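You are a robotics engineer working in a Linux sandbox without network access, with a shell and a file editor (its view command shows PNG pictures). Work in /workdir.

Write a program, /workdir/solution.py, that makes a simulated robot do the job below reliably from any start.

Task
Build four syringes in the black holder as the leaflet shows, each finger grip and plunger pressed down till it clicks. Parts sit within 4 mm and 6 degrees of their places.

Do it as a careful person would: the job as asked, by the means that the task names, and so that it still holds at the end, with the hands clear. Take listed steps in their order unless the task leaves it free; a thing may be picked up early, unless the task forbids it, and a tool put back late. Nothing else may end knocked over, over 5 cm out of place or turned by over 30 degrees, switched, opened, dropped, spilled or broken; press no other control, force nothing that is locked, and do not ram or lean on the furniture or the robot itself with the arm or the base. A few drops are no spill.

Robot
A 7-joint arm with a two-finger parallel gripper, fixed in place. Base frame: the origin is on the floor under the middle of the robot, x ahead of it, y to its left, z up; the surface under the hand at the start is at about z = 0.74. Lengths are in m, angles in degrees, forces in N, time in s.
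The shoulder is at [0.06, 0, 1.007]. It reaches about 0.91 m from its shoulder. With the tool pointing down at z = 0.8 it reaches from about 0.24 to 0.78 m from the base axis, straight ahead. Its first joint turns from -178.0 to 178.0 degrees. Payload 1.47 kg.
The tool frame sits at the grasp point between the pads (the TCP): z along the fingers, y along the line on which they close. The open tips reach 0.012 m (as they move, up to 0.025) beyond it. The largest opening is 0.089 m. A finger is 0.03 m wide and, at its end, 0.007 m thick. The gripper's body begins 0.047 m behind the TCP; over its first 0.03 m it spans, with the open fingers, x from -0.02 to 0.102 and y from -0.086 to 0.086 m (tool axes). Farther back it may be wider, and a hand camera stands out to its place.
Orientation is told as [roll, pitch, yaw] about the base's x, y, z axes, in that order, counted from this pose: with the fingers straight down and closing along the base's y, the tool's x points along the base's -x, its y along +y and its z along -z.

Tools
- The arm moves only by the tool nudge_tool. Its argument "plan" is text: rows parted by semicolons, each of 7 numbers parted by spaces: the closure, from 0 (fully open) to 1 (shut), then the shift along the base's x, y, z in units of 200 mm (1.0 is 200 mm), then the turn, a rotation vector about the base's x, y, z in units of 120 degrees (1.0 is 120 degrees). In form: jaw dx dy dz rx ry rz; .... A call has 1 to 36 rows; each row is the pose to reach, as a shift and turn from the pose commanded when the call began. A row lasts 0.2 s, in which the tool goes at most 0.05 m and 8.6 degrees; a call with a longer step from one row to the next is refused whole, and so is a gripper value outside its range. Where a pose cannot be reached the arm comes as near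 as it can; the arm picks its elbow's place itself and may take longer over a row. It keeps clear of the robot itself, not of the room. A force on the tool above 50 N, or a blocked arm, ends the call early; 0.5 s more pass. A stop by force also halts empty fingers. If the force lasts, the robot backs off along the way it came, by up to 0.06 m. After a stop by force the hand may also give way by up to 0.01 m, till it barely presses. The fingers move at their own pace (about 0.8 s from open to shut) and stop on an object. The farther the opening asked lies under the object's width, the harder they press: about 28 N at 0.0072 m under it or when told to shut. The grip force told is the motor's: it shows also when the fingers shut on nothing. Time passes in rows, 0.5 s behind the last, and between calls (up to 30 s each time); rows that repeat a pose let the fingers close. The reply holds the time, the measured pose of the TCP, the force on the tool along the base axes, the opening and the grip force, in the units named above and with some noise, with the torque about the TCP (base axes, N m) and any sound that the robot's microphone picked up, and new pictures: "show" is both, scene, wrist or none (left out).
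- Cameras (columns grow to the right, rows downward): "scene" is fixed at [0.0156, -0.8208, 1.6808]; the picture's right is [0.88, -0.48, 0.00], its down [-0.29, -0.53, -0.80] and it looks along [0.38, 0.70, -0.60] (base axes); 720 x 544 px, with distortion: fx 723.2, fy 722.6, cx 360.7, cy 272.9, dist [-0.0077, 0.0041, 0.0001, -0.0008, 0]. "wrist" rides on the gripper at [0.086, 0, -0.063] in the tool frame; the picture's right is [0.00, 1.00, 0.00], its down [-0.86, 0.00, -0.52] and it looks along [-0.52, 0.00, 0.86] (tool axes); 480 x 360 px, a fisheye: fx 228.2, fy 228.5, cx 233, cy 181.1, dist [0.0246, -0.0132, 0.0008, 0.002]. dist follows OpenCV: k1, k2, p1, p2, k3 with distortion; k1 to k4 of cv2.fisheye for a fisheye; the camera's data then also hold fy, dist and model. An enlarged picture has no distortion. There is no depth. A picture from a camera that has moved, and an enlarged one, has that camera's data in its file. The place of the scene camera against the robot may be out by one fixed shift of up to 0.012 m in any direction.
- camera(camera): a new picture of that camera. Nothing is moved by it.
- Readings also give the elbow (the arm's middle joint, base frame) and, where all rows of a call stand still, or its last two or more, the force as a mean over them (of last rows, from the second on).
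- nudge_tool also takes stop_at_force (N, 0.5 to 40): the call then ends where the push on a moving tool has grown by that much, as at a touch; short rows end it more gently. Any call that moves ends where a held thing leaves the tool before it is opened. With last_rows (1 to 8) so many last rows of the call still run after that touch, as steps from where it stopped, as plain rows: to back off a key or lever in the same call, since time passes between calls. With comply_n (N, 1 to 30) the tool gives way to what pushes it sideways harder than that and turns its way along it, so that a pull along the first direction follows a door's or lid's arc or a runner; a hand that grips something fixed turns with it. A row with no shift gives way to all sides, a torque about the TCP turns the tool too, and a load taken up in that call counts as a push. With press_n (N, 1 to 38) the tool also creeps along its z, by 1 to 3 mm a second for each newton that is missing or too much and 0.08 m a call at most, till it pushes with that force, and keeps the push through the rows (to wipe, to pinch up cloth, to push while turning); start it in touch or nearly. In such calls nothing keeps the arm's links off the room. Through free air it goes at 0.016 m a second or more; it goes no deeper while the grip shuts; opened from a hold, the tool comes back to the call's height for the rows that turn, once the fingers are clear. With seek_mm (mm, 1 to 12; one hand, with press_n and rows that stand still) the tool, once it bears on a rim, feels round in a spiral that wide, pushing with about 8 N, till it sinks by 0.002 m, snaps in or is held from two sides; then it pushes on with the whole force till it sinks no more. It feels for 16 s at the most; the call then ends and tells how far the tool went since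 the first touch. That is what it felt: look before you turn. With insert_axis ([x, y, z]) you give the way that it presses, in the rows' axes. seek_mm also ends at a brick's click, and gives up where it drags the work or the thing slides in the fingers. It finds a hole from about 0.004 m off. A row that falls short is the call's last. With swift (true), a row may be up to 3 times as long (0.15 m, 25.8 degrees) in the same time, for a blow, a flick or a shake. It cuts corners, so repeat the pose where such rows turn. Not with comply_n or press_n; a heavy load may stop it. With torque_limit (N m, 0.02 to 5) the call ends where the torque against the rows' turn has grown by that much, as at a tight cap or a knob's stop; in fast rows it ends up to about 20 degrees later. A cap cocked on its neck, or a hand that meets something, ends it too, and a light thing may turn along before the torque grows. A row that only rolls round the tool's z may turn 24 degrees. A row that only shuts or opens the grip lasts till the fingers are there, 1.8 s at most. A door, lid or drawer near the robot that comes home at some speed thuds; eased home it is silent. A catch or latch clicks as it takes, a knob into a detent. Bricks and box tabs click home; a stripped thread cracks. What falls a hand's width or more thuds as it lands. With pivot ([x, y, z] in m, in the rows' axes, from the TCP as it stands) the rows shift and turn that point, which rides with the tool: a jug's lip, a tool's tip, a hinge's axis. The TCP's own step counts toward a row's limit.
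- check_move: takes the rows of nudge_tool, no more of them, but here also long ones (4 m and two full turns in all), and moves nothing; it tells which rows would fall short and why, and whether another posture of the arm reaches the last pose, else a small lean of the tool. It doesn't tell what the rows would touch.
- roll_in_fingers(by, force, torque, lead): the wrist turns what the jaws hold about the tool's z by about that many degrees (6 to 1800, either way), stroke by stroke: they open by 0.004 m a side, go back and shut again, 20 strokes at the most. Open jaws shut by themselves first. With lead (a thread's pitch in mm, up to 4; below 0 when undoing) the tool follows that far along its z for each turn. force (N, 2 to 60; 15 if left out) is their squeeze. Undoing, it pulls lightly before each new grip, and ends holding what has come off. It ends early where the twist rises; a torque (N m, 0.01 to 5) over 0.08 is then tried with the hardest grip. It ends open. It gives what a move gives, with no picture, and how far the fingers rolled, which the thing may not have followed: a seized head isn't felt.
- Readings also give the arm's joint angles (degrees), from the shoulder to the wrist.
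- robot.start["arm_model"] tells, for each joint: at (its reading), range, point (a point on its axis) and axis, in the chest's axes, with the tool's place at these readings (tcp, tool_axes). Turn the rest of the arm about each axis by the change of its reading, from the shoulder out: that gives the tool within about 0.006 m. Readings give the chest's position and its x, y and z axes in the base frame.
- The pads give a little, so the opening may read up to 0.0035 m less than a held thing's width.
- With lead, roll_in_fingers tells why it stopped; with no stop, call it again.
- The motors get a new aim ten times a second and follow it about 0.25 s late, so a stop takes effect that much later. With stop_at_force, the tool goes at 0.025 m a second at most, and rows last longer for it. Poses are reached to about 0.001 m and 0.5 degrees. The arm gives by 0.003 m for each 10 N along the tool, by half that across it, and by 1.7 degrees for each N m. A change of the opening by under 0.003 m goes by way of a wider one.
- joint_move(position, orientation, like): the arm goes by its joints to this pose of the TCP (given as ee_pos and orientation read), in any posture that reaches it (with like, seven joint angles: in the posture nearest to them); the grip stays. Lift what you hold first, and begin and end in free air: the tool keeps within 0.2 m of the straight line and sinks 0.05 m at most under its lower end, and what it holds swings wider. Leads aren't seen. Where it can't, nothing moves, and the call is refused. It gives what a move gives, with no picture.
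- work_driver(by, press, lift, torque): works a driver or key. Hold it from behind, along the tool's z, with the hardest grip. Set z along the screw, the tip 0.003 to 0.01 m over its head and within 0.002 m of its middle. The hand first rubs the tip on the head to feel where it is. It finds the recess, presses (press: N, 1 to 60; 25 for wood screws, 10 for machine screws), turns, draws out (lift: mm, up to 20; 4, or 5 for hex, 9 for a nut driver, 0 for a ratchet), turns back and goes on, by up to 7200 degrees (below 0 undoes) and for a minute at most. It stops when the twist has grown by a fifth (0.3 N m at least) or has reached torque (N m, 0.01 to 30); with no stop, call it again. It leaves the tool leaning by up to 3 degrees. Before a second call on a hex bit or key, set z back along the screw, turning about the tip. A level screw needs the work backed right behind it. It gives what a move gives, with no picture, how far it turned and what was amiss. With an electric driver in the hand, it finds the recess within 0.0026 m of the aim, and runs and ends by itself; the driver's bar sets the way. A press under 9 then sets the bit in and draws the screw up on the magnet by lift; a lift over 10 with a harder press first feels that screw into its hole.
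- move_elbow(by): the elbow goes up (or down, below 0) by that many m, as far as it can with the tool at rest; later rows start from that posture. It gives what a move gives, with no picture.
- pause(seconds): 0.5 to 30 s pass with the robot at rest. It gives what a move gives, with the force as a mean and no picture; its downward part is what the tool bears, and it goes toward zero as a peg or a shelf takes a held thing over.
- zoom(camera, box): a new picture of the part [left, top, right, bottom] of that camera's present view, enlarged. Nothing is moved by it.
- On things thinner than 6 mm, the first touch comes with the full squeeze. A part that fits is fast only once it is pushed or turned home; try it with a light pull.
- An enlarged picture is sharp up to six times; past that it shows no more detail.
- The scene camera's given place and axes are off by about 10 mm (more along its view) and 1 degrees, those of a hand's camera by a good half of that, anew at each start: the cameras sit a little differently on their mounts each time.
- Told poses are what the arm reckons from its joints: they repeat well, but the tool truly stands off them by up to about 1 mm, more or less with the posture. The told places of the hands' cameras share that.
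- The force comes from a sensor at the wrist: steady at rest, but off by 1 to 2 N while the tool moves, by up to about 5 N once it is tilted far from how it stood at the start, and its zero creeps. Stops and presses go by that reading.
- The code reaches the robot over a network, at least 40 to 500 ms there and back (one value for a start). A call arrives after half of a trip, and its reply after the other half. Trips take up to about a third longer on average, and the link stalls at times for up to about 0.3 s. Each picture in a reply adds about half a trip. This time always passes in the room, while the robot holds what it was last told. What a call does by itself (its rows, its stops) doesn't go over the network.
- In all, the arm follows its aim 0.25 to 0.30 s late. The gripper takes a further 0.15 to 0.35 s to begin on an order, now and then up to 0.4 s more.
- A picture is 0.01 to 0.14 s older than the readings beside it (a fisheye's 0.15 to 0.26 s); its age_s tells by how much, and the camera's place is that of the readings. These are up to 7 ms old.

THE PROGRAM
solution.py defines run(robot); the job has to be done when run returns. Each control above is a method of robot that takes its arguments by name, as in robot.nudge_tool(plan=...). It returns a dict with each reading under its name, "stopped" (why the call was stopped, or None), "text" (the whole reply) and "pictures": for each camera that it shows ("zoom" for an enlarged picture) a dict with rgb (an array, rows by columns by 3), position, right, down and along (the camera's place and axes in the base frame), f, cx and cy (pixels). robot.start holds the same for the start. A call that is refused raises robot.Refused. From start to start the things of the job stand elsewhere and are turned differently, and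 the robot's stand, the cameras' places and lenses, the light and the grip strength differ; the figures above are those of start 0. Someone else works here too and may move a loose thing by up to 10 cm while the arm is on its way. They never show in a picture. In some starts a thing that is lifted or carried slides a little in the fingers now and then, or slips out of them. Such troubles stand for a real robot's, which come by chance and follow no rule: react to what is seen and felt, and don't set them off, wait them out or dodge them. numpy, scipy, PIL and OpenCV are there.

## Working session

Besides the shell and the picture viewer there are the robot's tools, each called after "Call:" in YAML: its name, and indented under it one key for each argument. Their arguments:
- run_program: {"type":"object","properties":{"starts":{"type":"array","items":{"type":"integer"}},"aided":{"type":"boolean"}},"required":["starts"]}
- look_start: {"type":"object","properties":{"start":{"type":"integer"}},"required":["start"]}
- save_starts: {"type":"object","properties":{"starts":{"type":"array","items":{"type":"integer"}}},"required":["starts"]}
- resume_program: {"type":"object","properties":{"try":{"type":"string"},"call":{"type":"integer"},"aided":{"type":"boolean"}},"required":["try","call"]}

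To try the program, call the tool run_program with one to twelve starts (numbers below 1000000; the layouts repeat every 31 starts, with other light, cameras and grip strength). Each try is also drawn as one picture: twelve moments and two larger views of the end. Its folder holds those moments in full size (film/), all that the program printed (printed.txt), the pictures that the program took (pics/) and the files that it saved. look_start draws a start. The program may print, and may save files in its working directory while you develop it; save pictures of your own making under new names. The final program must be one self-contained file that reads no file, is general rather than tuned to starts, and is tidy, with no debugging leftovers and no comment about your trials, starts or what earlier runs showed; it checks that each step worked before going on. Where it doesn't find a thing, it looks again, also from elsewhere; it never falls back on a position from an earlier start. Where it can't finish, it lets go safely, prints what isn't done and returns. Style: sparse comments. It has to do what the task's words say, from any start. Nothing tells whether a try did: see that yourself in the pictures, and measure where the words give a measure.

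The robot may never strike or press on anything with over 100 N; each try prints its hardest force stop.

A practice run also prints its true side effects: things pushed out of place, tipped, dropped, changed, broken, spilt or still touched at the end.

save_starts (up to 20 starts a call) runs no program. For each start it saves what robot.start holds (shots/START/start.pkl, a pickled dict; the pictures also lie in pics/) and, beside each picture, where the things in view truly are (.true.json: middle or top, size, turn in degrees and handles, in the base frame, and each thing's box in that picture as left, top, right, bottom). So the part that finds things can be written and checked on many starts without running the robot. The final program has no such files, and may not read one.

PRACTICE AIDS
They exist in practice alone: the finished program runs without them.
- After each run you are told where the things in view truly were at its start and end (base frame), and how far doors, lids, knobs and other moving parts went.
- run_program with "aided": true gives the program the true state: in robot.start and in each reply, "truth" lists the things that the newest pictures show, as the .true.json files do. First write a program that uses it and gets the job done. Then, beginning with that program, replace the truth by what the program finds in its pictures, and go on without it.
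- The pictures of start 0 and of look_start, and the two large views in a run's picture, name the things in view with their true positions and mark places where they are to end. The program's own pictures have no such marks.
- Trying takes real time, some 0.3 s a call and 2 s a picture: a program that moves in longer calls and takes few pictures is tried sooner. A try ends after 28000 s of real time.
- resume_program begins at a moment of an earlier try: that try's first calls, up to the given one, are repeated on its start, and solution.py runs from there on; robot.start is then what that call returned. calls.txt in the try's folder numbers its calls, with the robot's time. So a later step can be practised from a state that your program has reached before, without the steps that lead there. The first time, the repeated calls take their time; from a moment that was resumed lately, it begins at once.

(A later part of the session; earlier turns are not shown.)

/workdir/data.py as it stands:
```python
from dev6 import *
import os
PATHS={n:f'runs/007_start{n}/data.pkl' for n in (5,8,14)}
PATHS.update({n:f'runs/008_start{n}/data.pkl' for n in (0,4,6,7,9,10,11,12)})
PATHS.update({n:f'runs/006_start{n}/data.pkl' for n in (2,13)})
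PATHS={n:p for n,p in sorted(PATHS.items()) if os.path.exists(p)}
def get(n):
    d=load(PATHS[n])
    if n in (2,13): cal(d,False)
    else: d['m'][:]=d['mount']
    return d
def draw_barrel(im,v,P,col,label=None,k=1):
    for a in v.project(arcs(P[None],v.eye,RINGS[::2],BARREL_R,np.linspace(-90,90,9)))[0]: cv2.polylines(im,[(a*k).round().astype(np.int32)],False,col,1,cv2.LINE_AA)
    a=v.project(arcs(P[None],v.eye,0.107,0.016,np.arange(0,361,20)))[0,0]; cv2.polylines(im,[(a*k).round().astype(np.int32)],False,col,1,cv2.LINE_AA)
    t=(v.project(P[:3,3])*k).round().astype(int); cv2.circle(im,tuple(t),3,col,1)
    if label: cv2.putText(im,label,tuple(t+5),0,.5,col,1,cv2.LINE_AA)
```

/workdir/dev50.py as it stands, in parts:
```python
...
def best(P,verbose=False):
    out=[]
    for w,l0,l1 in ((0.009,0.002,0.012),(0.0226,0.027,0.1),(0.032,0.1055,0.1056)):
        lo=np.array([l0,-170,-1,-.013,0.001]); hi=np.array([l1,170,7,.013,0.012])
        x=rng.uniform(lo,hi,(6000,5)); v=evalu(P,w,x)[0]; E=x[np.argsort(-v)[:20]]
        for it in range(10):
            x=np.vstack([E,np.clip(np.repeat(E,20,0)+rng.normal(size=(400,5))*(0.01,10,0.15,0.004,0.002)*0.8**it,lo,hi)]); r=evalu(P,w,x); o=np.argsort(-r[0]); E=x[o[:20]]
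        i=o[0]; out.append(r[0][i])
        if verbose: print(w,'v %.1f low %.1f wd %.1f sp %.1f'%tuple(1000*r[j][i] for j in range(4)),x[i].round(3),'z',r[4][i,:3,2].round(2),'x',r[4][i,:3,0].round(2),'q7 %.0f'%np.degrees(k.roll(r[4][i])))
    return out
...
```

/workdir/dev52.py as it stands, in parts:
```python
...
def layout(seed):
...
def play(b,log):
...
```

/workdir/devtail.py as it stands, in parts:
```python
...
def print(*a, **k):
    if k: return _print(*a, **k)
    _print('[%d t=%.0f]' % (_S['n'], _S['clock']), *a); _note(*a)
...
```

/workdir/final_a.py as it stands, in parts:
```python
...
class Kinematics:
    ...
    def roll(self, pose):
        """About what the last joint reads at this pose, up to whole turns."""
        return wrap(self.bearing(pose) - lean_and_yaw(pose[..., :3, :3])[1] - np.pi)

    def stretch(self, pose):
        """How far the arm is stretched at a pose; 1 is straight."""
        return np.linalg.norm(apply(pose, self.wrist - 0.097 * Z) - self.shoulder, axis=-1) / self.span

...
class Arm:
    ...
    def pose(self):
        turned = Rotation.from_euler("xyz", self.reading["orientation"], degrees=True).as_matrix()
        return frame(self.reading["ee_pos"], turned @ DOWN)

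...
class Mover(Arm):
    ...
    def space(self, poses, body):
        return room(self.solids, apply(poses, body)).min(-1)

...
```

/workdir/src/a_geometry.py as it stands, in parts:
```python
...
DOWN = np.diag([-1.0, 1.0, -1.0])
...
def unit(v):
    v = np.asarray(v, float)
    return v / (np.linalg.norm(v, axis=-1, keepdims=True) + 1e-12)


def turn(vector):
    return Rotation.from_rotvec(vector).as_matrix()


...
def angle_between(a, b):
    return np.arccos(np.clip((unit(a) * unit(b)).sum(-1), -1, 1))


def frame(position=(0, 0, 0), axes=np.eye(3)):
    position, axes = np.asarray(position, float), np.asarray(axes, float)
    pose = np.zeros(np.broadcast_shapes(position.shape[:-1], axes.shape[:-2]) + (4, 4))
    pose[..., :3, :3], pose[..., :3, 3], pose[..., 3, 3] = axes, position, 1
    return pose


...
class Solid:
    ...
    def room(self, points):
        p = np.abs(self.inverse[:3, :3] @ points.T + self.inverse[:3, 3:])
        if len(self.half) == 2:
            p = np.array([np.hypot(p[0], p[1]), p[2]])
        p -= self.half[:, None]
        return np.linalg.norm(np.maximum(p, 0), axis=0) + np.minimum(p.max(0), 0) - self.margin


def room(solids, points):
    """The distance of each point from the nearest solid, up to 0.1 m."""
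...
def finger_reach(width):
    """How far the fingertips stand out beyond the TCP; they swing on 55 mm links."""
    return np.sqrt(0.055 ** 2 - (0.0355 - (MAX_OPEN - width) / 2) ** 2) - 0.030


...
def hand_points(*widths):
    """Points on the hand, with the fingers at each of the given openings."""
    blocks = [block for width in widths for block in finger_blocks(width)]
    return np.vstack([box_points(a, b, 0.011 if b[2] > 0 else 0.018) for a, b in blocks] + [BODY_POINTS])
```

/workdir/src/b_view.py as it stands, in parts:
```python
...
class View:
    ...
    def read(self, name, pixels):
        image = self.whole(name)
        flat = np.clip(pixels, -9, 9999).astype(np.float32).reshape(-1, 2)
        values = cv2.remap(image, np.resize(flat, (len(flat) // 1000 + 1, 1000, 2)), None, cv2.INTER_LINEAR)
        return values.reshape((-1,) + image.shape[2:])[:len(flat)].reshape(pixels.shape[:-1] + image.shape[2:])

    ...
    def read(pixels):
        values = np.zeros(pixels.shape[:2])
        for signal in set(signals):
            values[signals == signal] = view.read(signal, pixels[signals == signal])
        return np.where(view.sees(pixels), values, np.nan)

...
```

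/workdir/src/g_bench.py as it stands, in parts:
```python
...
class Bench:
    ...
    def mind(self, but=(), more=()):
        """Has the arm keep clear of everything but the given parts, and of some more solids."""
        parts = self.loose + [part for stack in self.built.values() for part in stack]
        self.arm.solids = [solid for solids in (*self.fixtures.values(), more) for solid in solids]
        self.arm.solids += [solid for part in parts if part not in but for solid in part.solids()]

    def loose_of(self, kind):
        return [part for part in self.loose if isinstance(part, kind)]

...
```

Call:
run_program:
  starts: [156,158,165,166,167,168,169,170,173,174,175,177]

```text
start 156: the program ran to its end; ended at 753 s after 394 calls; force stops 0; side effects: none; picture: runs/028_start156/film.png
truly, at the start (base frame, m): glass barrel middle [0.492, 0.248, 0.793], turned 1.0 degrees; glass barrel middle [0.518, 0.372, 0.793], turned 124.0 degrees; glass barrel middle [0.637, 0.507, 0.793], turned 99.0 degrees; glass barrel middle [0.413, 0.08, 0.793], turned -23.0 degrees; finger grip middle [0.562, 0.307, 0.745], turned -91.0 degrees; plunger middle [0.679, -0.161, 0.807], turned -98.0 degrees; finger grip middle [0.367, -0.078, 0.745], turned -158.0 degrees; plunger middle [0.672, -0.21, 0.807], turned -78.0 degrees; finger grip middle [0.463, -0.077, 0.745], turned -143.0 degrees; plunger middle [0.665, -0.26, 0.807], turned -58.0 degrees; finger grip middle [0.672, -0.052, 0.745], turned 126.0 degrees; plunger middle [0.659, -0.309, 0.807], turned -38.0 degrees
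truly, at the end (base frame, m): glass barrel middle [0.588, 0.153, 0.801], turned 61.0 degrees; glass barrel middle [0.588, -0.037, 0.802], turned -58.0 degrees; glass barrel middle [0.587, 0.218, 0.801], turned -94.0 degrees; glass barrel middle [0.588, -0.102, 0.801], turned -53.0 degrees; finger grip middle [0.587, 0.218, 0.855], turned -90.0 degrees; plunger middle [0.588, 0.153, 0.83], turned 7.0 degrees; finger grip middle [0.589, -0.037, 0.855], turned 88.0 degrees; plunger middle [0.588, -0.102, 0.83], turned -138.0 degrees; finger grip middle [0.588, 0.153, 0.855], turned 90.0 degrees; plunger middle [0.588, -0.037, 0.83], turned -133.0 degrees; finger grip middle [0.588, -0.102, 0.855], turned -90.0 degrees; plunger middle [0.587, 0.218, 0.83], turned 112.0 degrees; barrel stand middle [0.658, 0.358, 0.767], turned 0.0 degrees
[394 t=753] All four syringes are built.
[394 t=753] real 916 cpu 54 pics 103 MB 279

start 158: the program ran to its end; ended at 767 s after 389 calls; force stops 0; side effects: none; picture: runs/028_start158/film.png
truly, at the start (base frame, m): glass barrel middle [0.539, 0.327, 0.793], turned 127.0 degrees; glass barrel middle [0.414, 0.107, 0.793], turned 50.0 degrees; glass barrel middle [0.669, 0.502, 0.793], turned -135.0 degrees; glass barrel middle [0.458, 0.042, 0.793], turned -145.0 degrees; finger grip middle [0.329, 0.132, 0.745], turned -18.0 degrees; plunger middle [0.546, -0.233, 0.807], turned -98.0 degrees; finger grip middle [0.306, -0.126, 0.745], turned 130.0 degrees; plunger middle [0.539, -0.282, 0.807], turned -78.0 degrees; finger grip middle [0.639, 0.147, 0.745], turned -169.0 degrees; plunger middle [0.532, -0.332, 0.807], turned -58.0 degrees; finger grip middle [0.693, -0.159, 0.745], turned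 60.0 degrees; plunger middle [0.524, -0.381, 0.807], turned -38.0 degrees; plunger stand middle [0.535, -0.307, 0.755], turned -8.0 degrees; leaflet middle [0.812, 0.139, 0.873], turned -92.0 degrees
truly, at the end (base frame, m): glass barrel middle [0.538, 0.218, 0.801], turned -33.0 degrees; glass barrel middle [0.538, -0.102, 0.801], turned -30.0 degrees; glass barrel middle [0.538, -0.037, 0.801], turned 101.0 degrees; finger grip middle [0.538, 0.153, 0.855], turned 90.0 degrees; plunger middle [0.538, -0.037, 0.83], turned 7.0 degrees; finger grip middle [0.538, -0.102, 0.855], turned 89.0 degrees; plunger middle [0.538, 0.153, 0.83], turned -155.0 degrees; finger grip middle [0.538, -0.037, 0.855], turned 90.0 degrees; plunger middle [0.538, 0.218, 0.83], turned -148.0 degrees; finger grip middle [0.538, 0.218, 0.855], turned -90.0 degrees; plunger middle [0.538, -0.102, 0.83], turned -38.0 degrees; barrel stand middle [0.608, 0.358, 0.767], turned 0.0 degrees; leaflet middle [0.812, 0.139, 0.873], turned -92.0 degrees
[389 t=767] All four syringes are built.
[389 t=767] real 919 cpu 56 pics 103 MB 282

start 165: the program ran to its end; ended at 750 s after 398 calls; force stops 0; side effects: none; picture: runs/028_start165/film.png
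truly, at the start (base frame, m): glass barrel middle [0.77, 0.374, 0.793], turned 76.0 degrees; glass barrel middle [0.499, 0.168, 0.793], turned 42.0 degrees; glass barrel middle [0.709, 0.524, 0.793], turned -135.0 degrees; glass barrel middle [0.614, 0.321, 0.793], turned -59.0 degrees; finger grip middle [0.501, 0.249, 0.745], turned -123.0 degrees; plunger middle [0.681, -0.231, 0.807], turned -95.0 degrees; finger grip middle [0.516, -0.143, 0.745], turned 89.0 degrees; plunger middle [0.677, -0.281, 0.807], turned -75.0 degrees; finger grip middle [0.753, 0.08, 0.745], turned -108.0 degrees; plunger middle [0.673, -0.331, 0.807], turned -55.0 degrees; finger grip middle [0.714, -0.114, 0.745], turned 4.0 degrees; plunger middle [0.669, -0.38, 0.807], turned -35.0 degrees
truly, at the end (base frame, m): glass barrel middle [0.638, -0.102, 0.802], turned 166.0 degrees; glass barrel middle [0.638, 0.153, 0.801], turned -49.0 degrees; glass barrel middle [0.638, -0.037, 0.802], turned -30.0 degrees; glass barrel middle [0.638, 0.218, 0.801], turned 60.0 degrees; finger grip middle [0.638, 0.218, 0.855], turned 90.0 degrees; plunger middle [0.638, -0.102, 0.83], turned 175.0 degrees; finger grip middle [0.638, -0.102, 0.855], turned -91.0 degrees; plunger middle [0.638, 0.218, 0.83], turned -150.0 degrees; finger grip middle [0.638, 0.153, 0.855], turned -90.0 degrees; plunger middle [0.638, 0.153, 0.83], turned -99.0 degrees; finger grip middle [0.638, -0.037, 0.855], turned 89.0 degrees; plunger middle [0.638, -0.037, 0.83], turned 40.0 degrees
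[398 t=750] All four syringes are built.
[398 t=750] real 868 cpu 50 pics 103 MB 292

start 166: the program ran to its end; ended at 735 s after 390 calls; force stops 0; side effects: none; picture: runs/028_start166/film.png
truly, at the start (base frame, m): glass barrel middle [0.666, 0.464, 0.793], turned 38.0 degrees; glass barrel middle [0.51, 0.386, 0.793], turned 39.0 degrees; glass barrel middle [0.518, -0.024, 0.759], turned -47.0 degrees; glass barrel middle [0.427, -0.055, 0.793], turned 9.0 degrees; finger grip middle [0.265, -0.053, 0.745], turned -80.0 degrees; plunger middle [0.546, -0.261, 0.807], turned -70.0 degrees; finger grip middle [0.625, -0.091, 0.745], turned 118.0 degrees; plunger middle [0.563, -0.308, 0.807], turned -50.0 degrees; finger grip middle [0.411, 0.225, 0.745], turned -178.0 degrees; plunger middle [0.581, -0.355, 0.807], turned -30.0 degrees; finger grip middle [0.691, -0.224, 0.745], turned -113.0 degrees; plunger middle [0.598, -0.402, 0.807], turned -10.0 degrees; barrel stand middle [0.608, 0.308, 0.767], turned 0.0 degrees
truly, at the end (base frame, m): glass barrel middle [0.538, 0.168, 0.801], turned 150.0 degrees; glass barrel middle [0.538, -0.152, 0.801], turned 54.0 degrees; glass barrel middle [0.538, -0.087, 0.801], turned -46.0 degrees; glass barrel middle [0.538, 0.103, 0.801], turned -147.0 degrees; finger grip middle [0.538, 0.168, 0.855], turned -90.0 degrees; plunger middle [0.538, -0.152, 0.83], turned 6.0 degrees; finger grip middle [0.538, 0.103, 0.855], turned 87.0 degrees; plunger middle [0.538, -0.087, 0.83], turned 70.0 degrees; finger grip middle [0.538, -0.152, 0.855], turned -90.0 degrees; plunger middle [0.538, 0.103, 0.83], turned 46.0 degrees; finger grip middle [0.538, -0.087, 0.855], turned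 90.0 degrees; plunger middle [0.538, 0.168, 0.83], turned -85.0 degrees; barrel stand middle [0.608, 0.308, 0.767], turned 0.0 degrees; leaflet middle [0.814, 0.056, 0.873], turned -91.0 degrees
[253 t=486] seek snap
[275 t=526] seek snap
[390 t=735] All four syringes are built.
[390 t=735] real 872 cpu 55 pics 102 MB 281

start 167: the program ran to its end; ended at 874 s after 431 calls; force stops 0; side effects: none; picture: runs/028_start167/film.png
truly, at the start (base frame, m): glass barrel middle [0.553, 0.541, 0.793], turned -85.0 degrees; glass barrel middle [0.701, 0.334, 0.753], turned -108.0 degrees; glass barrel middle [0.627, 0.117, 0.793], turned -22.0 degrees; glass barrel middle [0.469, 0.142, 0.793], turned -137.0 degrees; finger grip middle [0.332, 0.256, 0.745], turned -152.0 degrees; plunger middle [0.5, -0.173, 0.807], turned -75.0 degrees; finger grip middle [0.465, 0.342, 0.745], turned -43.0 degrees; plunger middle [0.513, -0.221, 0.807], turned -55.0 degrees; finger grip middle [0.654, -0.237, 0.745], turned 155.0 degrees; plunger middle [0.526, -0.269, 0.807], turned -35.0 degrees; finger grip middle [0.649, 0.224, 0.745], turned 37.0 degrees; plunger middle [0.539, -0.317, 0.807], turned -15.0 degrees; plunger stand middle [0.519, -0.245, 0.755], turned 15.0 degrees
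truly, at the end (base frame, m): glass barrel middle [0.538, 0.268, 0.802], turned -127.0 degrees; glass barrel middle [0.538, 0.013, 0.802], turned 155.0 degrees; glass barrel middle [0.538, -0.052, 0.801], turned -45.0 degrees; glass barrel middle [0.538, 0.203, 0.801], turned -31.0 degrees; finger grip middle [0.538, -0.052, 0.855], turned -90.0 degrees; plunger middle [0.538, 0.203, 0.83], turned 0.0 degrees; finger grip middle [0.538, 0.013, 0.855], turned -92.0 degrees; plunger middle [0.538, 0.013, 0.83], turned -160.0 degrees; finger grip middle [0.538, 0.203, 0.855], turned -89.0 degrees; plunger middle [0.538, -0.052, 0.83], turned 10.0 degrees; finger grip middle [0.538, 0.268, 0.855], turned -90.0 degrees; plunger middle [0.538, 0.268, 0.83], turned 60.0 degrees; barrel stand middle [0.608, 0.39, 0.767], turned 8.0 degrees
[190 t=403] ASIDE barrel
[431 t=874] All four syringes are built.
[431 t=874] real 1004 cpu 71 pics 110 MB 278

start 168: the program ran to its end; ended at 701 s after 387 calls; force stops 0; side effects: none; picture: runs/028_start168/film.png
truly, at the start (base frame, m): glass barrel middle [0.442, 0.389, 0.793], turned -174.0 degrees; glass barrel middle [0.439, 0.273, 0.793], turned 175.0 degrees; glass barrel middle [0.517, 0.224, 0.801], turned 118.0 degrees; glass barrel middle [0.593, 0.158, 0.753], turned 23.0 degrees; finger grip middle [0.406, 0.035, 0.745], turned -174.0 degrees; plunger middle [0.551, -0.152, 0.807], turned -87.0 degrees; finger grip middle [0.413, -0.039, 0.745], turned 161.0 degrees; plunger middle [0.554, -0.202, 0.807], turned -67.0 degrees; finger grip middle [0.423, 0.119, 0.745], turned 28.0 degrees; plunger middle [0.556, -0.252, 0.807], turned -47.0 degrees; finger grip middle [0.644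, 0.061, 0.745], turned 69.0 degrees; plunger middle [0.559, -0.302, 0.807], turned -27.0 degrees; plunger stand middle [0.555, -0.227, 0.755], turned 3.0 degrees
truly, at the end (base frame, m): glass barrel middle [0.538, 0.268, 0.801], turned 48.0 degrees; glass barrel middle [0.538, 0.013, 0.801], turned 97.0 degrees; glass barrel middle [0.538, -0.052, 0.802], turned -6.0 degrees; glass barrel middle [0.538, 0.203, 0.801], turned -90.0 degrees; finger grip middle [0.538, 0.013, 0.855], turned 87.0 degrees; plunger middle [0.538, -0.052, 0.83], turned -177.0 degrees; finger grip middle [0.538, -0.052, 0.855], turned -89.0 degrees; plunger middle [0.538, 0.203, 0.83], turned -142.0 degrees; finger grip middle [0.538, 0.268, 0.855], turned -88.0 degrees; plunger middle [0.538, 0.268, 0.83], turned 13.0 degrees; finger grip middle [0.538, 0.203, 0.855], turned 90.0 degrees; plunger middle [0.538, 0.013, 0.83], turned 63.0 degrees; barrel stand middle [0.608, 0.408, 0.767], turned 0.0 degrees; leaflet middle [0.799, 0.214, 0.873], turned -86.0 degrees
[230 t=430] seek snap
[387 t=700] All four syringes are built.
[387 t=700] real 846 cpu 55 pics 102 MB 299

start 169: the program ran to its end; ended at 845 s after 458 calls; force stops 0; side effects: none; picture: runs/028_start169/film.png
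truly, at the start (base frame, m): glass barrel middle [0.694, -0.013, 0.793], turned -161.0 degrees; glass barrel middle [0.821, -0.013, 0.793], turned 138.0 degrees; glass barrel middle [0.585, -0.031, 0.793], turned -145.0 degrees; glass barrel middle [0.616, -0.203, 0.759], turned 43.0 degrees; finger grip middle [0.643, -0.295, 0.745], turned -16.0 degrees; plunger middle [0.511, -0.497, 0.807], turned -112.0 degrees; finger grip middle [0.701, -0.221, 0.745], turned 1.0 degrees; plunger middle [0.492, -0.543, 0.807], turned -92.0 degrees; finger grip middle [0.269, -0.348, 0.745], turned -23.0 degrees; plunger middle [0.474, -0.59, 0.807], turned -72.0 degrees; finger grip middle [0.431, -0.315, 0.745], turned -83.0 degrees; plunger middle [0.455, -0.636, 0.807], turned -52.0 degrees
truly, at the end (base frame, m): glass barrel middle [0.485, -0.346, 0.801], turned 35.0 degrees; glass barrel middle [0.531, -0.301, 0.801], turned 46.0 degrees; glass barrel middle [0.711, -0.121, 0.801], turned 65.0 degrees; glass barrel middle [0.665, -0.166, 0.801], turned -53.0 degrees; finger grip middle [0.711, -0.121, 0.855], turned -135.0 degrees; plunger middle [0.485, -0.346, 0.83], turned -34.0 degrees; finger grip middle [0.665, -0.166, 0.855], turned -135.0 degrees; plunger middle [0.665, -0.166, 0.83], turned 103.0 degrees; finger grip middle [0.531, -0.301, 0.855], turned 45.0 degrees; plunger middle [0.711, -0.121, 0.83], turned -72.0 degrees; finger grip middle [0.485, -0.346, 0.855], turned -135.0 degrees; plunger middle [0.531, -0.301, 0.83], turned 5.0 degrees
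[117 t=236] ASIDE finger grip
[272 t=532] Setback: a finger grip is not where it was.
[300 t=556] looked around for finger grip
[458 t=844] All four syringes are built.
[458 t=844] real 967 cpu 65 pics 128 MB 291

start 170: the program ran to its end; ended at 752 s after 403 calls; force stops 0; side effects: none; picture: runs/028_start170/film.png
truly, at the start (base frame, m): glass barrel middle [0.682, 0.226, 0.793], turned -122.0 degrees; glass barrel middle [0.753, 0.198, 0.793], turned -176.0 degrees; glass barrel middle [0.636, 0.466, 0.793], turned -32.0 degrees; glass barrel middle [0.707, 0.099, 0.793], turned -23.0 degrees; finger grip middle [0.482, 0.033, 0.745], turned 173.0 degrees; plunger middle [0.696, -0.137, 0.807], turned -90.0 degrees; finger grip middle [0.598, 0.376, 0.745], turned 136.0 degrees; plunger middle [0.696, -0.187, 0.807], turned -70.0 degrees; finger grip middle [0.47, 0.117, 0.745], turned 154.0 degrees; plunger middle [0.697, -0.237, 0.807], turned -50.0 degrees; finger grip middle [0.602, -0.156, 0.745], turned -10.0 degrees; plunger middle [0.697, -0.287, 0.807], turned -30.0 degrees
truly, at the end (base frame, m): glass barrel middle [0.638, -0.052, 0.801], turned 142.0 degrees; glass barrel middle [0.638, 0.268, 0.801], turned 155.0 degrees; glass barrel middle [0.638, 0.013, 0.802], turned -3.0 degrees; glass barrel middle [0.638, 0.203, 0.801], turned -55.0 degrees; finger grip middle [0.638, 0.268, 0.855], turned -91.0 degrees; plunger middle [0.638, 0.203, 0.83], turned 21.0 degrees; finger grip middle [0.638, 0.203, 0.855], turned 90.0 degrees; plunger middle [0.638, 0.268, 0.83], turned -159.0 degrees; finger grip middle [0.638, 0.013, 0.855], turned 90.0 degrees; plunger middle [0.638, -0.052, 0.83], turned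 26.0 degrees; finger grip middle [0.638, -0.052, 0.855], turned 92.0 degrees; plunger middle [0.638, 0.013, 0.83], turned -120.0 degrees
[232 t=447] seek snap
[325 t=605] CORRECTED finger grip astray 0.9 mm 0.0 deg
[403 t=752] All four syringes are built.
[403 t=752] real 915 cpu 56 pics 105 MB 301

start 173: the program ran to its end; ended at 981 s after 458 calls; force stops 0; side effects: none; picture: runs/028_start173/film.png
truly, at the start (base frame, m): glass barrel middle [0.481, 0.169, 0.793], turned 171.0 degrees; glass barrel middle [0.553, 0.068, 0.759], turned -83.0 degrees; glass barrel middle [0.702, 0.071, 0.793], turned -24.0 degrees; glass barrel middle [0.615, 0.261, 0.76], turned 60.0 degrees; finger grip middle [0.508, -0.023, 0.745], turned 25.0 degrees; plunger middle [0.653, -0.252, 0.807], turned -74.0 degrees; finger grip middle [0.407, -0.018, 0.745], turned -163.0 degrees; plunger middle [0.666, -0.3, 0.807], turned -54.0 degrees; finger grip middle [0.452, 0.167, 0.745], turned 106.0 degrees; plunger middle [0.68, -0.348, 0.807], turned -34.0 degrees; finger grip middle [0.54, -0.255, 0.745], turned 126.0 degrees; plunger middle [0.694, -0.396, 0.807], turned -14.0 degrees
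truly, at the end (base frame, m): glass barrel middle [0.588, -0.152, 0.801], turned 60.0 degrees; glass barrel middle [0.588, -0.087, 0.801], turned 51.0 degrees; glass barrel middle [0.588, 0.168, 0.801], turned -153.0 degrees; finger grip middle [0.588, 0.103, 0.855], turned 88.0 degrees; plunger middle [0.588, -0.152, 0.83], turned -179.0 degrees; finger grip middle [0.588, -0.152, 0.855], turned -89.0 degrees; plunger middle [0.588, 0.168, 0.83], turned -144.0 degrees; finger grip middle [0.588, 0.168, 0.855], turned 90.0 degrees; plunger middle [0.588, -0.087, 0.83], turned 41.0 degrees; finger grip middle [0.588, -0.087, 0.855], turned 90.0 degrees; plunger middle [0.588, 0.103, 0.83], turned 16.0 degrees; barrel stand middle [0.676, 0.259, 0.767], turned -1.0 degrees
[146 t=326] Setback: the barrel is hard to make out in the fingers.
[175 t=407] REFUSED joint_move it found no way there; nothing moved
[255 t=566] Setback: a finger grip is not where it was.
[283 t=598] looked around for finger grip
[303 t=644] seek snap
[324 t=699] seek None
[340 t=731] seek snap
[344 t=737] CORRECTED finger grip astray 0.6 mm 0.9 deg
[458 t=981] All four syringes are built.
[458 t=981] real 1092 cpu 58 pics 127 MB 287

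start 174: the program ran to its end; ended at 648 s after 381 calls; force stops 0; side effects: none; picture: runs/028_start174/film.png
truly, at the start (base frame, m): glass barrel middle [0.475, 0.284, 0.793], turned 12.0 degrees; glass barrel middle [0.396, 0.171, 0.793], turned -118.0 degrees; glass barrel middle [0.49, 0.099, 0.793], turned -169.0 degrees; glass barrel middle [0.627, 0.014, 0.793], turned 22.0 degrees; finger grip middle [0.64, 0.142, 0.745], turned 58.0 degrees; plunger middle [0.706, -0.237, 0.807], turned -100.0 degrees; finger grip middle [0.42, 0.124, 0.745], turned -37.0 degrees; plunger middle [0.698, -0.286, 0.807], turned -80.0 degrees; finger grip middle [0.409, -0.126, 0.745], turned 119.0 degrees; plunger middle [0.689, -0.335, 0.807], turned -60.0 degrees; finger grip middle [0.402, 0.207, 0.745], turned 136.0 degrees; plunger middle [0.681, -0.385, 0.807], turned -40.0 degrees; barrel stand middle [0.608, 0.308, 0.767], turned 0.0 degrees
truly, at the end (base frame, m): glass barrel middle [0.538, 0.168, 0.801], turned -21.0 degrees; glass barrel middle [0.538, -0.152, 0.801], turned -72.0 degrees; glass barrel middle [0.538, 0.103, 0.801], turned -122.0 degrees; glass barrel middle [0.538, -0.087, 0.801], turned -158.0 degrees; finger grip middle [0.538, -0.087, 0.855], turned -90.0 degrees; plunger middle [0.538, 0.103, 0.83], turned 5.0 degrees; finger grip middle [0.538, 0.103, 0.855], turned -88.0 degrees; plunger middle [0.538, -0.087, 0.83], turned 10.0 degrees; finger grip middle [0.538, -0.152, 0.855], turned -90.0 degrees; plunger middle [0.538, -0.152, 0.83], turned -75.0 degrees; finger grip middle [0.538, 0.168, 0.855], turned 89.0 degrees; plunger middle [0.538, 0.168, 0.83], turned 50.0 degrees; barrel stand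 middle [0.608, 0.308, 0.767], turned 0.0 degrees; leaflet middle [0.793, 0.106, 0.873], turned -92.0 degrees
[381 t=648] All four syringes are built.
[381 t=648] real 749 cpu 50 pics 101 MB 292

start 175: the program ran to its end; ended at 797 s after 420 calls; force stops 0; side effects: none; picture: runs/028_start175/film.png
truly, at the start (base frame, m): glass barrel middle [0.559, 0.433, 0.793], turned -52.0 degrees; glass barrel middle [0.537, 0.341, 0.793], turned -167.0 degrees; glass barrel middle [0.612, 0.549, 0.793], turned -95.0 degrees; glass barrel middle [0.536, 0.253, 0.793], turned 83.0 degrees; finger grip middle [0.334, 0.165, 0.745], turned 33.0 degrees; plunger middle [0.658, -0.08, 0.807], turned -112.0 degrees; finger grip middle [0.489, 0.022, 0.745], turned 171.0 degrees; plunger middle [0.639, -0.126, 0.807], turned -92.0 degrees; finger grip middle [0.406, 0.342, 0.745], turned 52.0 degrees; plunger middle [0.621, -0.173, 0.807], turned -72.0 degrees; finger grip middle [0.399, -0.115, 0.745], turned -72.0 degrees; plunger middle [0.603, -0.219, 0.807], turned -52.0 degrees; barrel stand middle [0.652, 0.469, 0.767], turned -7.0 degrees
truly, at the end (base frame, m): glass barrel middle [0.588, 0.318, 0.801], turned -21.0 degrees; glass barrel middle [0.588, -0.002, 0.801], turned -169.0 degrees; glass barrel middle [0.588, 0.063, 0.801], turned 146.0 degrees; glass barrel middle [0.588, 0.253, 0.801], turned 0.0 degrees; finger grip middle [0.588, 0.253, 0.855], turned -90.0 degrees; plunger middle [0.588, 0.063, 0.83], turned -81.0 degrees; finger grip middle [0.588, -0.002, 0.855], turned 89.0 degrees; plunger middle [0.588, 0.253, 0.83], turned -151.0 degrees; finger grip middle [0.588, 0.318, 0.855], turned -90.0 degrees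; plunger middle [0.588, -0.002, 0.83], turned 49.0 degrees; finger grip middle [0.588, 0.063, 0.855], turned 90.0 degrees; plunger middle [0.588, 0.318, 0.83], turned 84.0 degrees
[267 t=522] seek snap
[271 t=526] CORRECTED finger grip astray 2.7 mm 0.2 deg
[285 t=546] CORRECTED finger grip astray 0.7 mm 0.2 deg
[420 t=796] All four syringes are built.
[420 t=796] real 931 cpu 52 pics 107 MB 298

start 177: the program ran to its end; ended at 945 s after 421 calls; force stops 0; side effects: none; picture: runs/028_start177/film.png
truly, at the start (base frame, m): glass barrel middle [0.788, -0.247, 0.793], turned 97.0 degrees; glass barrel middle [0.443, -0.425, 0.759], turned 41.0 degrees; glass barrel middle [0.415, -0.266, 0.793], turned -107.0 degrees; glass barrel middle [0.728, -0.142, 0.793], turned 180.0 degrees; finger grip middle [0.41, -0.547, 0.745], turned -137.0 degrees; plunger middle [0.363, -0.607, 0.807], turned -139.0 degrees; finger grip middle [0.162, -0.454, 0.745], turned 140.0 degrees; plunger middle [0.326, -0.64, 0.807], turned -119.0 degrees; finger grip middle [0.242, -0.36, 0.745], turned 151.0 degrees; plunger middle [0.288, -0.672, 0.807], turned -99.0 degrees; finger grip middle [0.164, -0.647, 0.745], turned 168.0 degrees; plunger middle [0.25, -0.705, 0.807], turned -79.0 degrees; barrel stand middle [0.637, -0.23, 0.767], turned -38.0 degrees
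truly, at the end (base frame, m): glass barrel middle [0.319, -0.513, 0.801], turned -87.0 degrees; glass barrel middle [0.453, -0.378, 0.802], turned 140.0 degrees; glass barrel middle [0.273, -0.558, 0.801], turned -152.0 degrees; glass barrel middle [0.499, -0.332, 0.802], turned 165.0 degrees; finger grip middle [0.5, -0.332, 0.855], turned -135.0 degrees; plunger middle [0.453, -0.378, 0.83], turned -169.0 degrees; finger grip middle [0.453, -0.378, 0.855], turned -135.0 degrees; plunger middle [0.499, -0.332, 0.83], turned -14.0 degrees; finger grip middle [0.319, -0.513, 0.855], turned -134.0 degrees; plunger middle [0.319, -0.513, 0.83], turned -24.0 degrees; finger grip middle [0.273, -0.558, 0.855], turned -134.0 degrees; plunger middle [0.273, -0.558, 0.83], turned -49.0 degrees; barrel stand middle [0.637, -0.23, 0.767], turned -38.0 degrees
[181 t=434] ASIDE barrel
[283 t=652] seek snap
[304 t=697] seek snap
[421 t=945] All four syringes are built.
[421 t=945] real 1034 cpu 65 pics 108 MB 281
```

```bash
cd /workdir; grep '^##' runs/028_start173/calls.log | awk -F'[][ ]' '($3>=130 && $3<=185)||($3>=316 && $3<=346)' | cut -c1-200; grep -E '^(17[2-9]|32[2-5]|33[89]|340) ' runs/028_start173/calls.log | cut -c1-420
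```

```text
## [131 t=289]   seated v48 q=0.51 [ 0.5888 -0.0864  0.8019] tilt 0.3
## [131 t=289] CONFIRM barrel -0.095 sure True clicked False 
## [136 t=304]   fit barrel v[49] ok q=0.90/0.90 [0.6148 0.2612 0.7612] tilt 96.0
## [139 t=310]   fit barrel v[50] ok q=0.94/0.94 [0.6145 0.2613 0.7609] tilt 96.3
## [141 t=314] PICKED barrel swing 60.0 roll 0.0 at [86.4  0.  68.3] w 32/52 width 0.0296 q [ 37.  32.   0. 112. -65.  36. 119.]
## [146 t=326]   fit barrel v[51] NO q=0.23/0.38 [0.5883 0.1689 0.8982] tilt 0.1
## [146 t=326] Setback: the barrel is hard to make out in the fingers.
## [152 t=348]   fit barrel v[52] ok q=0.25/0.46 [0.5924 0.1292 0.9192] tilt 16.2
## [152 t=348]   in hand swing 43.6 roll 0.2 at [ 38.6   0.  104.1] w 32/52
## [152 t=348]   mouth [0. 0. 0.]
## [157 t=363]   pushed True height 36.4 clicks 0
## [161 t=369]   seated v53 q=0.45 [0.5888 0.1668 0.8019] tilt 1.9
## [161 t=369] CONFIRM barrel 0.160 sure True clicked False 
## [166 t=384]   fit barrel v[54] ok q=0.87/0.87 [0.5525 0.0685 0.7607] tilt 92.9
## [169 t=390]   fit barrel v[55] ok q=0.96/0.96 [0.5531 0.0686 0.7595] tilt 94.0
## [171 t=394] PICKED barrel swing 45.0 roll 0.0 at [69.6  0.  90.2] w 32/52 width 0.0308 q [-19.  38.  32. 159.  15. -65. -20.]
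## [175 t=407] REFUSED joint_move it found no way there; nothing moved
## [175 t=407] unwound [ 120.   24. -123.  111.   20.   83.   57.]
## [179 t=415]   fit barrel v[56] ok q=0.81/0.81 [0.588  0.1056 0.8976] tilt 0.2
## [179 t=415]   in hand swing 44.9 roll -0.0 at [68.7 -0.5 91.4] w 32/52
## [179 t=415]   mouth [0. 0. 0.]
## [182 t=424]   pushed True height -0.2 clicks 0
## [317 t=668] PICKED finger grip swing -0.0 roll 0.0 at [ 0.   0.  25.6] w 39/59 width 0.0388 q [-11.   9.  -4. 145.   1.  26. 102.]
## [321 t=676]   fit finger grip v[98] ok q=0.83/0.85 [ 0.5882 -0.1496  0.9288] tilt 1.8
## [321 t=676]   in hand swing -1.1 roll -1.2 at [-1.3 -0.5 26.9] w 39/59
## [321 t=676]   seated v98 q=0.64 [ 0.5886 -0.1517  0.8019] tilt 0.4
## [321 t=676]   mouth [ 0.3 -0.6  0. ]
## [324 t=699] seek None
## [324 t=699]   pushed True height 1.9 clicks 3
## [328 t=705]   fit finger grip v[99] ok q=0.99/0.99 [ 0.5904 -0.1556  0.8592] tilt 6.4
## [328 t=705] CONFIRM finger grip -0.160 sure True clicked False astray 4.1 mm 1.9 deg
## [332 t=716]   fit finger grip v[100] ok q=1.00/1.00 [ 0.5903 -0.1552  0.8584] tilt 11.6
## [335 t=721]   fit finger grip v[101] ok q=0.99/0.99 [ 0.5905 -0.1553  0.8581] tilt 11.6
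## [337 t=725] PICKED finger grip swing -0.0 roll 0.0 at [ 0.   0.  25.6] w 39/59 width 0.0388 q [ -31.   28.   14.   95.    3.   66. -111.]
## [340 t=731] seek snap
## [340 t=731]   pushed True height 0.6 clicks 4
## [344 t=737]   fit finger grip v[102] ok q=1.00/1.00 [ 0.5884 -0.1521  0.8561] tilt 1.7
## [344 t=737] CONFIRM finger grip -0.160 sure True clicked True astray 0.6 mm 0.9 deg
## [344 t=737] CORRECTED finger grip astray 0.6 mm 0.9 deg
172 nudge_tool 3 {'stop_at_force': 8} 395.9 [0.4926, 0.0635, 0.7746] [0.3, 49.0, -174.5] [-0.8, 0.2, 0.5] 0.0308 [-19.5, 36.7, 32.3, 159.8, 15.5, -63.7, -20.0] None None
173 nudge_tool 32 {} 403.4 [0.5936, 0.0904, 1.013] [0.0, -45.0, 113.9] [-0.4, -0.4, 0.2] 0.0308 [134.2, -41.7, -121.0, 79.3, 8.5, 89.1, 74.6] None None
174 nudge_tool 14 {} 407.1 [0.4742, 0.0706, 1.0706] [0.4, 0.2, 115.2] [-0.5, -0.1, 0.7] 0.0308 [120.1, 24.3, -123.1, 111.0, 19.9, 83.4, 57.0] None None
176 nudge_tool 14 {} 411.3 [0.5938, 0.0906, 1.013] [0.3, -45.0, 113.5] [-0.3, -0.1, 0.5] 0.0308 [133.0, -43.2, -118.4, 79.3, 6.5, 89.0, 76.2] None None
177 nudge_tool 5 {} 413.2 [0.5943, 0.0908, 0.9569] [0.3, -45.0, 113.5] [-0.2, -0.3, 0.3] 0.0308 [133.1, -45.1, -121.2, 85.0, 5.6, 82.5, 72.7] None None
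178 pause  {'seconds': 0.5} 414.6 [0.5942, 0.0909, 0.9573] [0.3, -45.0, 113.5] [-0.3, -0.3, 0.3] 0.0308 [133.2, -45.1, -121.2, 85.0, 5.6, 82.6, 72.7] None None
179 zoom  {'camera': 'wrist', 'box': [74, 0, 377, 303]} None None None None None None None None
322 nudge_tool 7 {} 679.1 [0.5881, -0.1536, 0.8866] [-1.5, 1.3, 122.5] [-0.5, 0.2, 0.8] 0.0388 [-12.6, 18.5, -4.1, 107.3, 2.1, 52.2, 39.7] None None
323 nudge_tool 12 {'stop_at_force': 4} 681.4 [0.5888, -0.1533, 0.8814] [-1.5, 1.2, 122.5] [-0.8, 0.4, 1.4] 0.0388 [-12.5, 19.0, -4.1, 107.5, 2.2, 51.6, 39.7] None stopped in row 7: the force on the tool changed by as much as was asked; the commanded pose now lies on the row's line, as far along as the tool got
324 nudge_tool 3 {'press_n': 8, 'seek_mm': 3, 'insert_axis': [0, 0, -1]} 699.0 [0.5905, -0.1538, 0.8792] [-1.2, 0.7, 122.3] [-2.8, 0.9, 8.5] 0.0388 [-12.2, 20.0, -4.6, 106.5, 2.5, 52.3, 39.8] None None
325 nudge_tool 3 {} 701.4 [0.5904, -0.154, 0.8794] [-1.0, 0.8, 122.3] [-0.4, 0.1, 0.8] 0.0486 [-12.1, 20.0, -4.6, 106.4, 2.3, 52.5, 39.9] None None
338 nudge_tool 7 {'stop_at_force': 8} 727.5 [0.5887, -0.1515, 0.881] [0.3, 0.2, -89.7] [0.0, -1.3, 3.6] 0.0388 [-27.0, 20.4, 12.2, 105.7, -4.8, 54.2, -103.1] None None
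339 nudge_tool 8 {'stop_at_force': 4} 729.3 [0.5888, -0.1516, 0.8797] [-0.2, -0.1, -89.7] [-0.3, -0.3, 1.5] 0.0388 [-26.7, 20.8, 12.0, 105.3, -5.4, 54.6, -102.6] None stopped in row 4: the force on the tool changed by as much as was asked; the commanded pose now lies on the row's line, as far along as the tool got
340 nudge_tool 3 {'press_n': 8, 'seek_mm': 3, 'insert_axis': [0, 0, -1]} 731.3 [0.5895, -0.1525, 0.8766] [0.1, -0.3, -89.7] [-0.5, 0.2, 1.6] 0.0388 [-26.6, 21.0, 11.9, 105.6, -5.6, 53.8, -102.4] snap stopped in row 3: it sank and bears again, or is held from two sides; the commanded pose is now the measured one
```

```bash
cd /workdir && cat rv.py | head -30; python3 rv.py 028_start173 50 51 52 53; grep -E '^(14[0-9]|15[0-8]) ' runs/028_start173/calls.log | cut -c1-250
```

```text
from data import *
for f in sorted(glob.glob('/workdir/src/[f-i]_*.py')): exec(compile(open(f).read(), f, 'exec'))
def rv(run):
    V=[];F=[];info={}
    with open(f'/workdir/runs/{run}/views.pkl','rb') as f:
        while True:
            try: d=pickle.load(f)
            except Exception: break
            if 'picture' in d:
                v=View(d['picture'],d['mount'],d['tool'],d['width']); v.truth=d['truth']; v.call=d['call']; V.append(v)
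            elif 'fit' in d: F.append(d)
            else: info.update(d)
    return V,F,info
KIND={k.name:k for k in KINDS}
def overlay(v,name,P):
    im=np.ascontiguousarray(v.rgb.copy())
    if name=='barrel': draw_barrel(im,v,P,(255,0,0)); return im
    return draw(v,GRIP_SHAPE if name=='finger grip' else PLUNGER_SHAPE,P,img=im)
if __name__=='__main__':
    V,F,info=rv(sys.argv[1]); ims=[]; idx=[int(a) for a in sys.argv[2:]]
    for i in idx:
        fs=[f for f in F if i in f['views']]; im=overlay(V[i],fs[0]['fit'],fs[0]['pose']) if fs else V[i].rgb
        ims.append(cv2.resize(im,None,fx=400/max(im.shape),fy=400/max(im.shape),interpolation=cv2.INTER_AREA))
    sheet(ims,min(4,len(ims)),'v/a.png',idx)
140 nudge_tool 2 {'stop_at_force': 4} 312.3 [0.5637, 0.2866, 0.7713] [0.0, 36.5, 153.3] [-0.8, 0.3, 0.5] 0.0524 [36.7, 32.5, 0.5, 112.2, -65.1, 36.3, 118.6] None None
141 nudge_tool 3 {} 314.5 [0.5636, 0.2866, 0.7712] [0.0, 36.5, 153.3] [-1.0, 0.3, 0.5] 0.0296 [36.7, 32.5, 0.5, 112.2, -65.1, 36.3, 118.6] None None
142 nudge_tool 3 {'stop_at_force': 8} 316.0 [0.5636, 0.2863, 0.7755] [0.0, 36.4, 153.3] [-0.5, 0.3, 0.5] 0.0296 [36.6, 31.9, 0.7, 112.4, -64.7, 36.5, 118.0] None None
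143 nudge_tool 30 {} 323.0 [0.5975, 0.1558, 1.0097] [0.3, -59.7, 125.0] [-0.3, -0.1, -0.1] 0.0296 [-9.5, 46.2, 11.3, 57.9, 41.1, 111.4, 59.0] None None
144 nudge_tool 5 {} 325.0 [0.5977, 0.1559, 0.9534] [0.2, -60.1, 125.1] [-0.7, 0.2, 0.1] 0.0296 [-9.1, 48.0, 10.5, 63.3, 39.9, 106.4, 53.8] None None
145 pause  {'seconds': 0.5} 326.4 [0.5977, 0.1558, 0.9536] [0.2, -60.1, 125.1] [-0.5, 0.1, 0.1] 0.0296 [-9.1, 48.0, 10.6, 63.3, 39.9, 106.4, 53.8] None None
146 zoom  {'camera': 'wrist', 'box': [43, 0, 403, 360]} None None None None None None None None
147 pause  {'seconds': 0.5} 332.9 [0.5976, 0.1558, 0.9536] [0.2, -60.1, 125.1] [-0.5, 0.0, 0.1] 0.0296 [-9.1, 48.0, 10.6, 63.3, 39.9, 106.4, 53.8] None None
148 nudge_tool 36 {} 341.2 [0.5891, 0.1787, 1.0094] [15.8, -35.6, -119.1] [-1.1, -0.1, -0.2] 0.0296 [24.4, 35.5, 13.2, 65.3, -37.4, 104.8, -30.8] None None
149 nudge_tool 10 {} 344.1 [0.5872, 0.1848, 1.0089] [0.3, -60.1, -85.0] [-1.3, 0.3, 0.0] 0.0296 [32.9, 41.1, 11.5, 66.1, -54.9, 112.1, -53.9] None None
150 nudge_tool 5 {} 346.1 [0.5872, 0.1844, 0.9534] [-0.1, -59.7, -84.7] [-1.2, 0.1, 0.3] 0.0296 [32.0, 43.4, 11.7, 70.5, -53.6, 107.5, -48.8] None None
151 pause  {'seconds': 0.5} 347.5 [0.5871, 0.1845, 0.9535] [-0.1, -59.8, -84.7] [-1.3, -0.1, 0.3] 0.0296 [32.0, 43.4, 11.7, 70.5, -53.6, 107.5, -48.8] None None
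152 zoom  {'camera': 'wrist', 'box': [43, 0, 403, 360]} None None None None None None None None
153 nudge_tool 6 {} 355.0 [0.5842, 0.212, 0.9102] [0.6, -43.6, -85.2] [-0.9, 0.3, 0.2] 0.0296 [26.1, 40.0, 16.3, 76.2, -44.5, 94.8, -45.4] None None
154 nudge_tool 17 {'stop_at_force': 5} 357.8 [0.5835, 0.2108, 0.8869] [0.3, -44.0, -85.3] [-1.9, -0.7, 2.1] 0.0293 [26.2, 41.7, 15.8, 77.2, -44.8, 93.1, -43.8] None stopped in row 9: the force on the tool changed by as much as was asked; the commande
155 nudge_tool 31 {'stop_at_force': 4} 359.4 [0.5839, 0.211, 0.8869] [0.0, -43.7, -84.9] [-1.5, -0.6, 1.3] 0.0293 [26.0, 41.6, 15.9, 77.3, -44.7, 92.9, -44.2] None stopped in row 3: the force on the tool changed by as much as was asked; the commanded
156 nudge_tool 31 {'stop_at_force': 7} 361.2 [0.5836, 0.211, 0.8869] [0.3, -43.6, -85.2] [-1.7, -1.2, 1.8] 0.0293 [26.0, 41.4, 15.9, 77.7, -44.6, 92.6, -43.9] None stopped in row 5: the force on the tool changed by as much as was asked; the commanded
157 nudge_tool 31 {'stop_at_force': 11} 363.4 [0.5843, 0.2117, 0.8867] [0.0, -43.8, -85.2] [-0.7, -2.4, 1.4] 0.0293 [26.3, 42.0, 15.7, 76.6, -44.5, 93.3, -44.1] None stopped in row 6: the force on the tool changed by as much as was asked; the command
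158 nudge_tool 3 {} 365.3 [0.5839, 0.2121, 0.8863] [0.7, -43.5, -85.1] [-0.8, -0.1, 0.7] 0.0414 [26.1, 41.2, 15.9, 78.0, -44.8, 92.1, -43.8] None None
```

View /workdir/v/a.png

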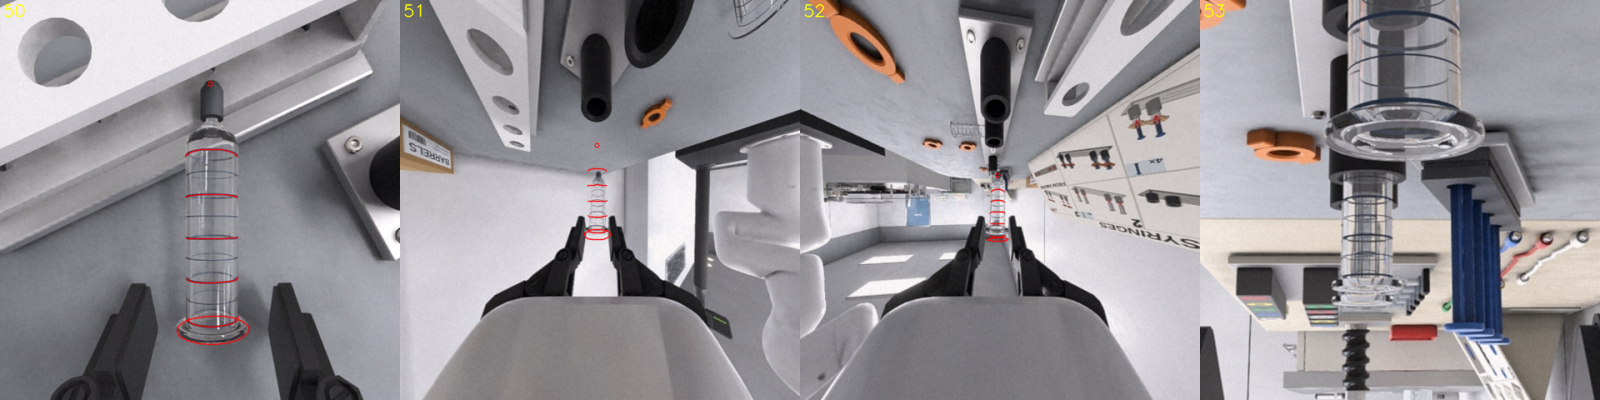

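```bash
cd /workdir && cat > dev53.py <<'E'
# best pinch for the stuck parts of random layouts
import sys
args=sys.argv[1:]; __name__='x'
exec(open('/workdir/dev52.py').read())
rng=np.random.default_rng(0)
def study(b,p,skew=0):
    k=b.arm.kinematics; b.mind([p]); P=p.pose; w=0.0226
    hand=hand_points(w+0.008) if not skew else None
    def ev(x):
        level,sw,spin,side,dep=x.T
        poses=frame(np.column_stack([side,0*side,finger_reach(w)-dep]),turn(np.radians(sw)[:,None]*Y)@DOWN)@frame(-level[:,None]*Z)@frame(axes=turn(spin[:,None]*Z))
        tools=P@np.linalg.inv(poses)
        low=(tools[:,2,:3]@hand.T).min(1)+tools[:,2,3]-b.arm.table-0.0012; wd=(0.995-k.stretch(tools))*0.7; ro=(2.85-np.abs(k.roll(tools)))*0.02
        v=np.minimum(np.minimum(low,wd),ro); sp=np.full(len(v),-1.0); idx=np.argsort(-np.minimum(v,0.001)+rng.uniform(0,1e-5,len(v)))[:400]
        sp[idx]=b.arm.space(tools[idx],hand)
        return np.minimum(v,sp),low,wd,sp,tools
    lo=np.array([0.028,-150,-1,-.012,0.002]); hi=np.array([0.09,150,7,.012,0.01])
    x=rng.uniform(lo,hi,(12000,5)); v=ev(x)[0]; E=x[np.argsort(-v)[:20]]
    for it in range(8):
        x=np.vstack([E,np.clip(np.repeat(E,19,0)+rng.normal(size=(380,5))*(0.01,10,0.15,0.004,0.002)*0.8**it,lo,hi)]); r=ev(x); o=np.argsort(-r[0]); E=x[o[:20]]
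    i=o[0]; T=r[4][i]
    return 'v %.1f low %.1f wd %.1f sp %.1f'%tuple(1000*r[j][i] for j in range(4))+' lev %.3f sw %.0f side %.3f dep %.3f'%tuple(x[i][[0,1,3,4]])+' roll %.0f lean %.0f'%(np.degrees(np.arcsin(abs(T[2,1]))),np.degrees(angle_between(T[:3,2],-Z)))
for seed in map(int,args):
    b=layout(seed); log=[]; r=play(b,log)
    if r: print(seed,'ok'); continue
    pickle.dump([(p.name,p.pose) for p in b.loose],open(f'/tmp/stuck{seed}.pkl','wb'))
    for p in b.loose_of(Barrel):
        u=unit((p.middle-b.arm.kinematics.shoulder)*(1,1,0)); b.mind([p])
        print(seed,'r%.2f t%.0f cross %.0f room %.0f'%(np.linalg.norm((p.middle-b.arm.kinematics.shoulder)[:2]),90-90*p.pose[2,2],np.degrees(angle_between(u,p.pose[:3,2])),1000*room(b.arm.solids,p.points).min()),study(b,p),flush=True)
E
(python3 dev53.py 17 31 40 48 61 65 68 71 > o1.txt & python3 dev53.py 72 73 88 93 104 107 119 > o2.txt; wait); cat o1.txt o2.txt
```

```text
17 r0.72 t86 cross 46 room 12 v 8.1 low 8.1 wd 8.6 sp 8.2 lev 0.089 sw -106 side -0.012 dep 0.002 roll 4 lean 19
31 r0.83 t86 cross 57 room 45 v 3.3 low 3.3 wd 3.6 sp 8.5 lev 0.063 sw -139 side -0.012 dep 0.002 roll 12 lean 53
40 r0.80 t86 cross 119 room 18 v -0.8 low 4.2 wd 2.0 sp -0.8 lev 0.078 sw 62 side -0.010 dep 0.003 roll 9 lean 26
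48 r0.85 t86 cross 101 room 31 v -0.4 low -0.4 wd 0.1 sp 0.2 lev 0.090 sw -63 side 0.012 dep 0.002 roll 30 lean 38
61 r0.66 t86 cross 74 room 8 v 6.7 low 7.3 wd 10.8 sp 6.7 lev 0.080 sw 87 side -0.011 dep 0.002 roll 10 lean 10
65 r0.75 t86 cross 104 room 15 v 8.0 low 8.0 wd 9.4 sp 8.0 lev 0.081 sw -86 side 0.012 dep 0.002 roll 9 lean 9
68 r0.83 t86 cross 140 room 3 v -5.4 low 8.2 wd -5.3 sp -5.4 lev 0.070 sw 55 side -0.012 dep 0.002 roll 1 lean 32
71 r0.81 t86 cross 80 room 5 v 3.0 low 3.0 wd 3.5 sp 13.5 lev 0.090 sw -87 side 0.008 dep 0.002 roll 23 lean 23
72 r0.74 t86 cross 132 room 5 v -1.4 low 7.1 wd 69.0 sp -1.4 lev 0.089 sw 69 side -0.012 dep 0.002 roll 8 lean 20
73 r0.72 t86 cross 87 room 1 v 9.1 low 9.1 wd 9.4 sp 9.8 lev 0.057 sw 87 side -0.011 dep 0.002 roll 3 lean 3
73 r0.87 t86 cross 12 room 26 v 7.0 low 7.0 wd 8.2 sp 8.9 lev 0.035 sw -124 side -0.012 dep 0.002 roll 0 lean 36
88 r0.86 t86 cross 29 room 25 v 6.1 low 6.1 wd 6.8 sp 6.3 lev 0.043 sw -126 side -0.012 dep 0.002 roll 2 lean 39
93 r0.79 t86 cross 29 room 72 v 9.7 low 9.7 wd 10.0 sp 43.2 lev 0.090 sw -120 side -0.012 dep 0.002 roll 0 lean 32
104 r0.77 t86 cross 106 room 3 v 6.6 low 6.6 wd 6.8 sp 7.3 lev 0.089 sw -87 side 0.012 dep 0.002 roll 11 lean 11
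107 r0.78 t86 cross 58 room 40 v 8.7 low 8.7 wd 9.0 sp 8.7 lev 0.089 sw -135 side -0.012 dep 0.002 roll 2 lean 48
119 r0.75 t86 cross 50 room 4 v 7.1 low 7.1 wd 7.5 sp 16.6 lev 0.028 sw 87 side -0.012 dep 0.002 roll 4 lean 4
```

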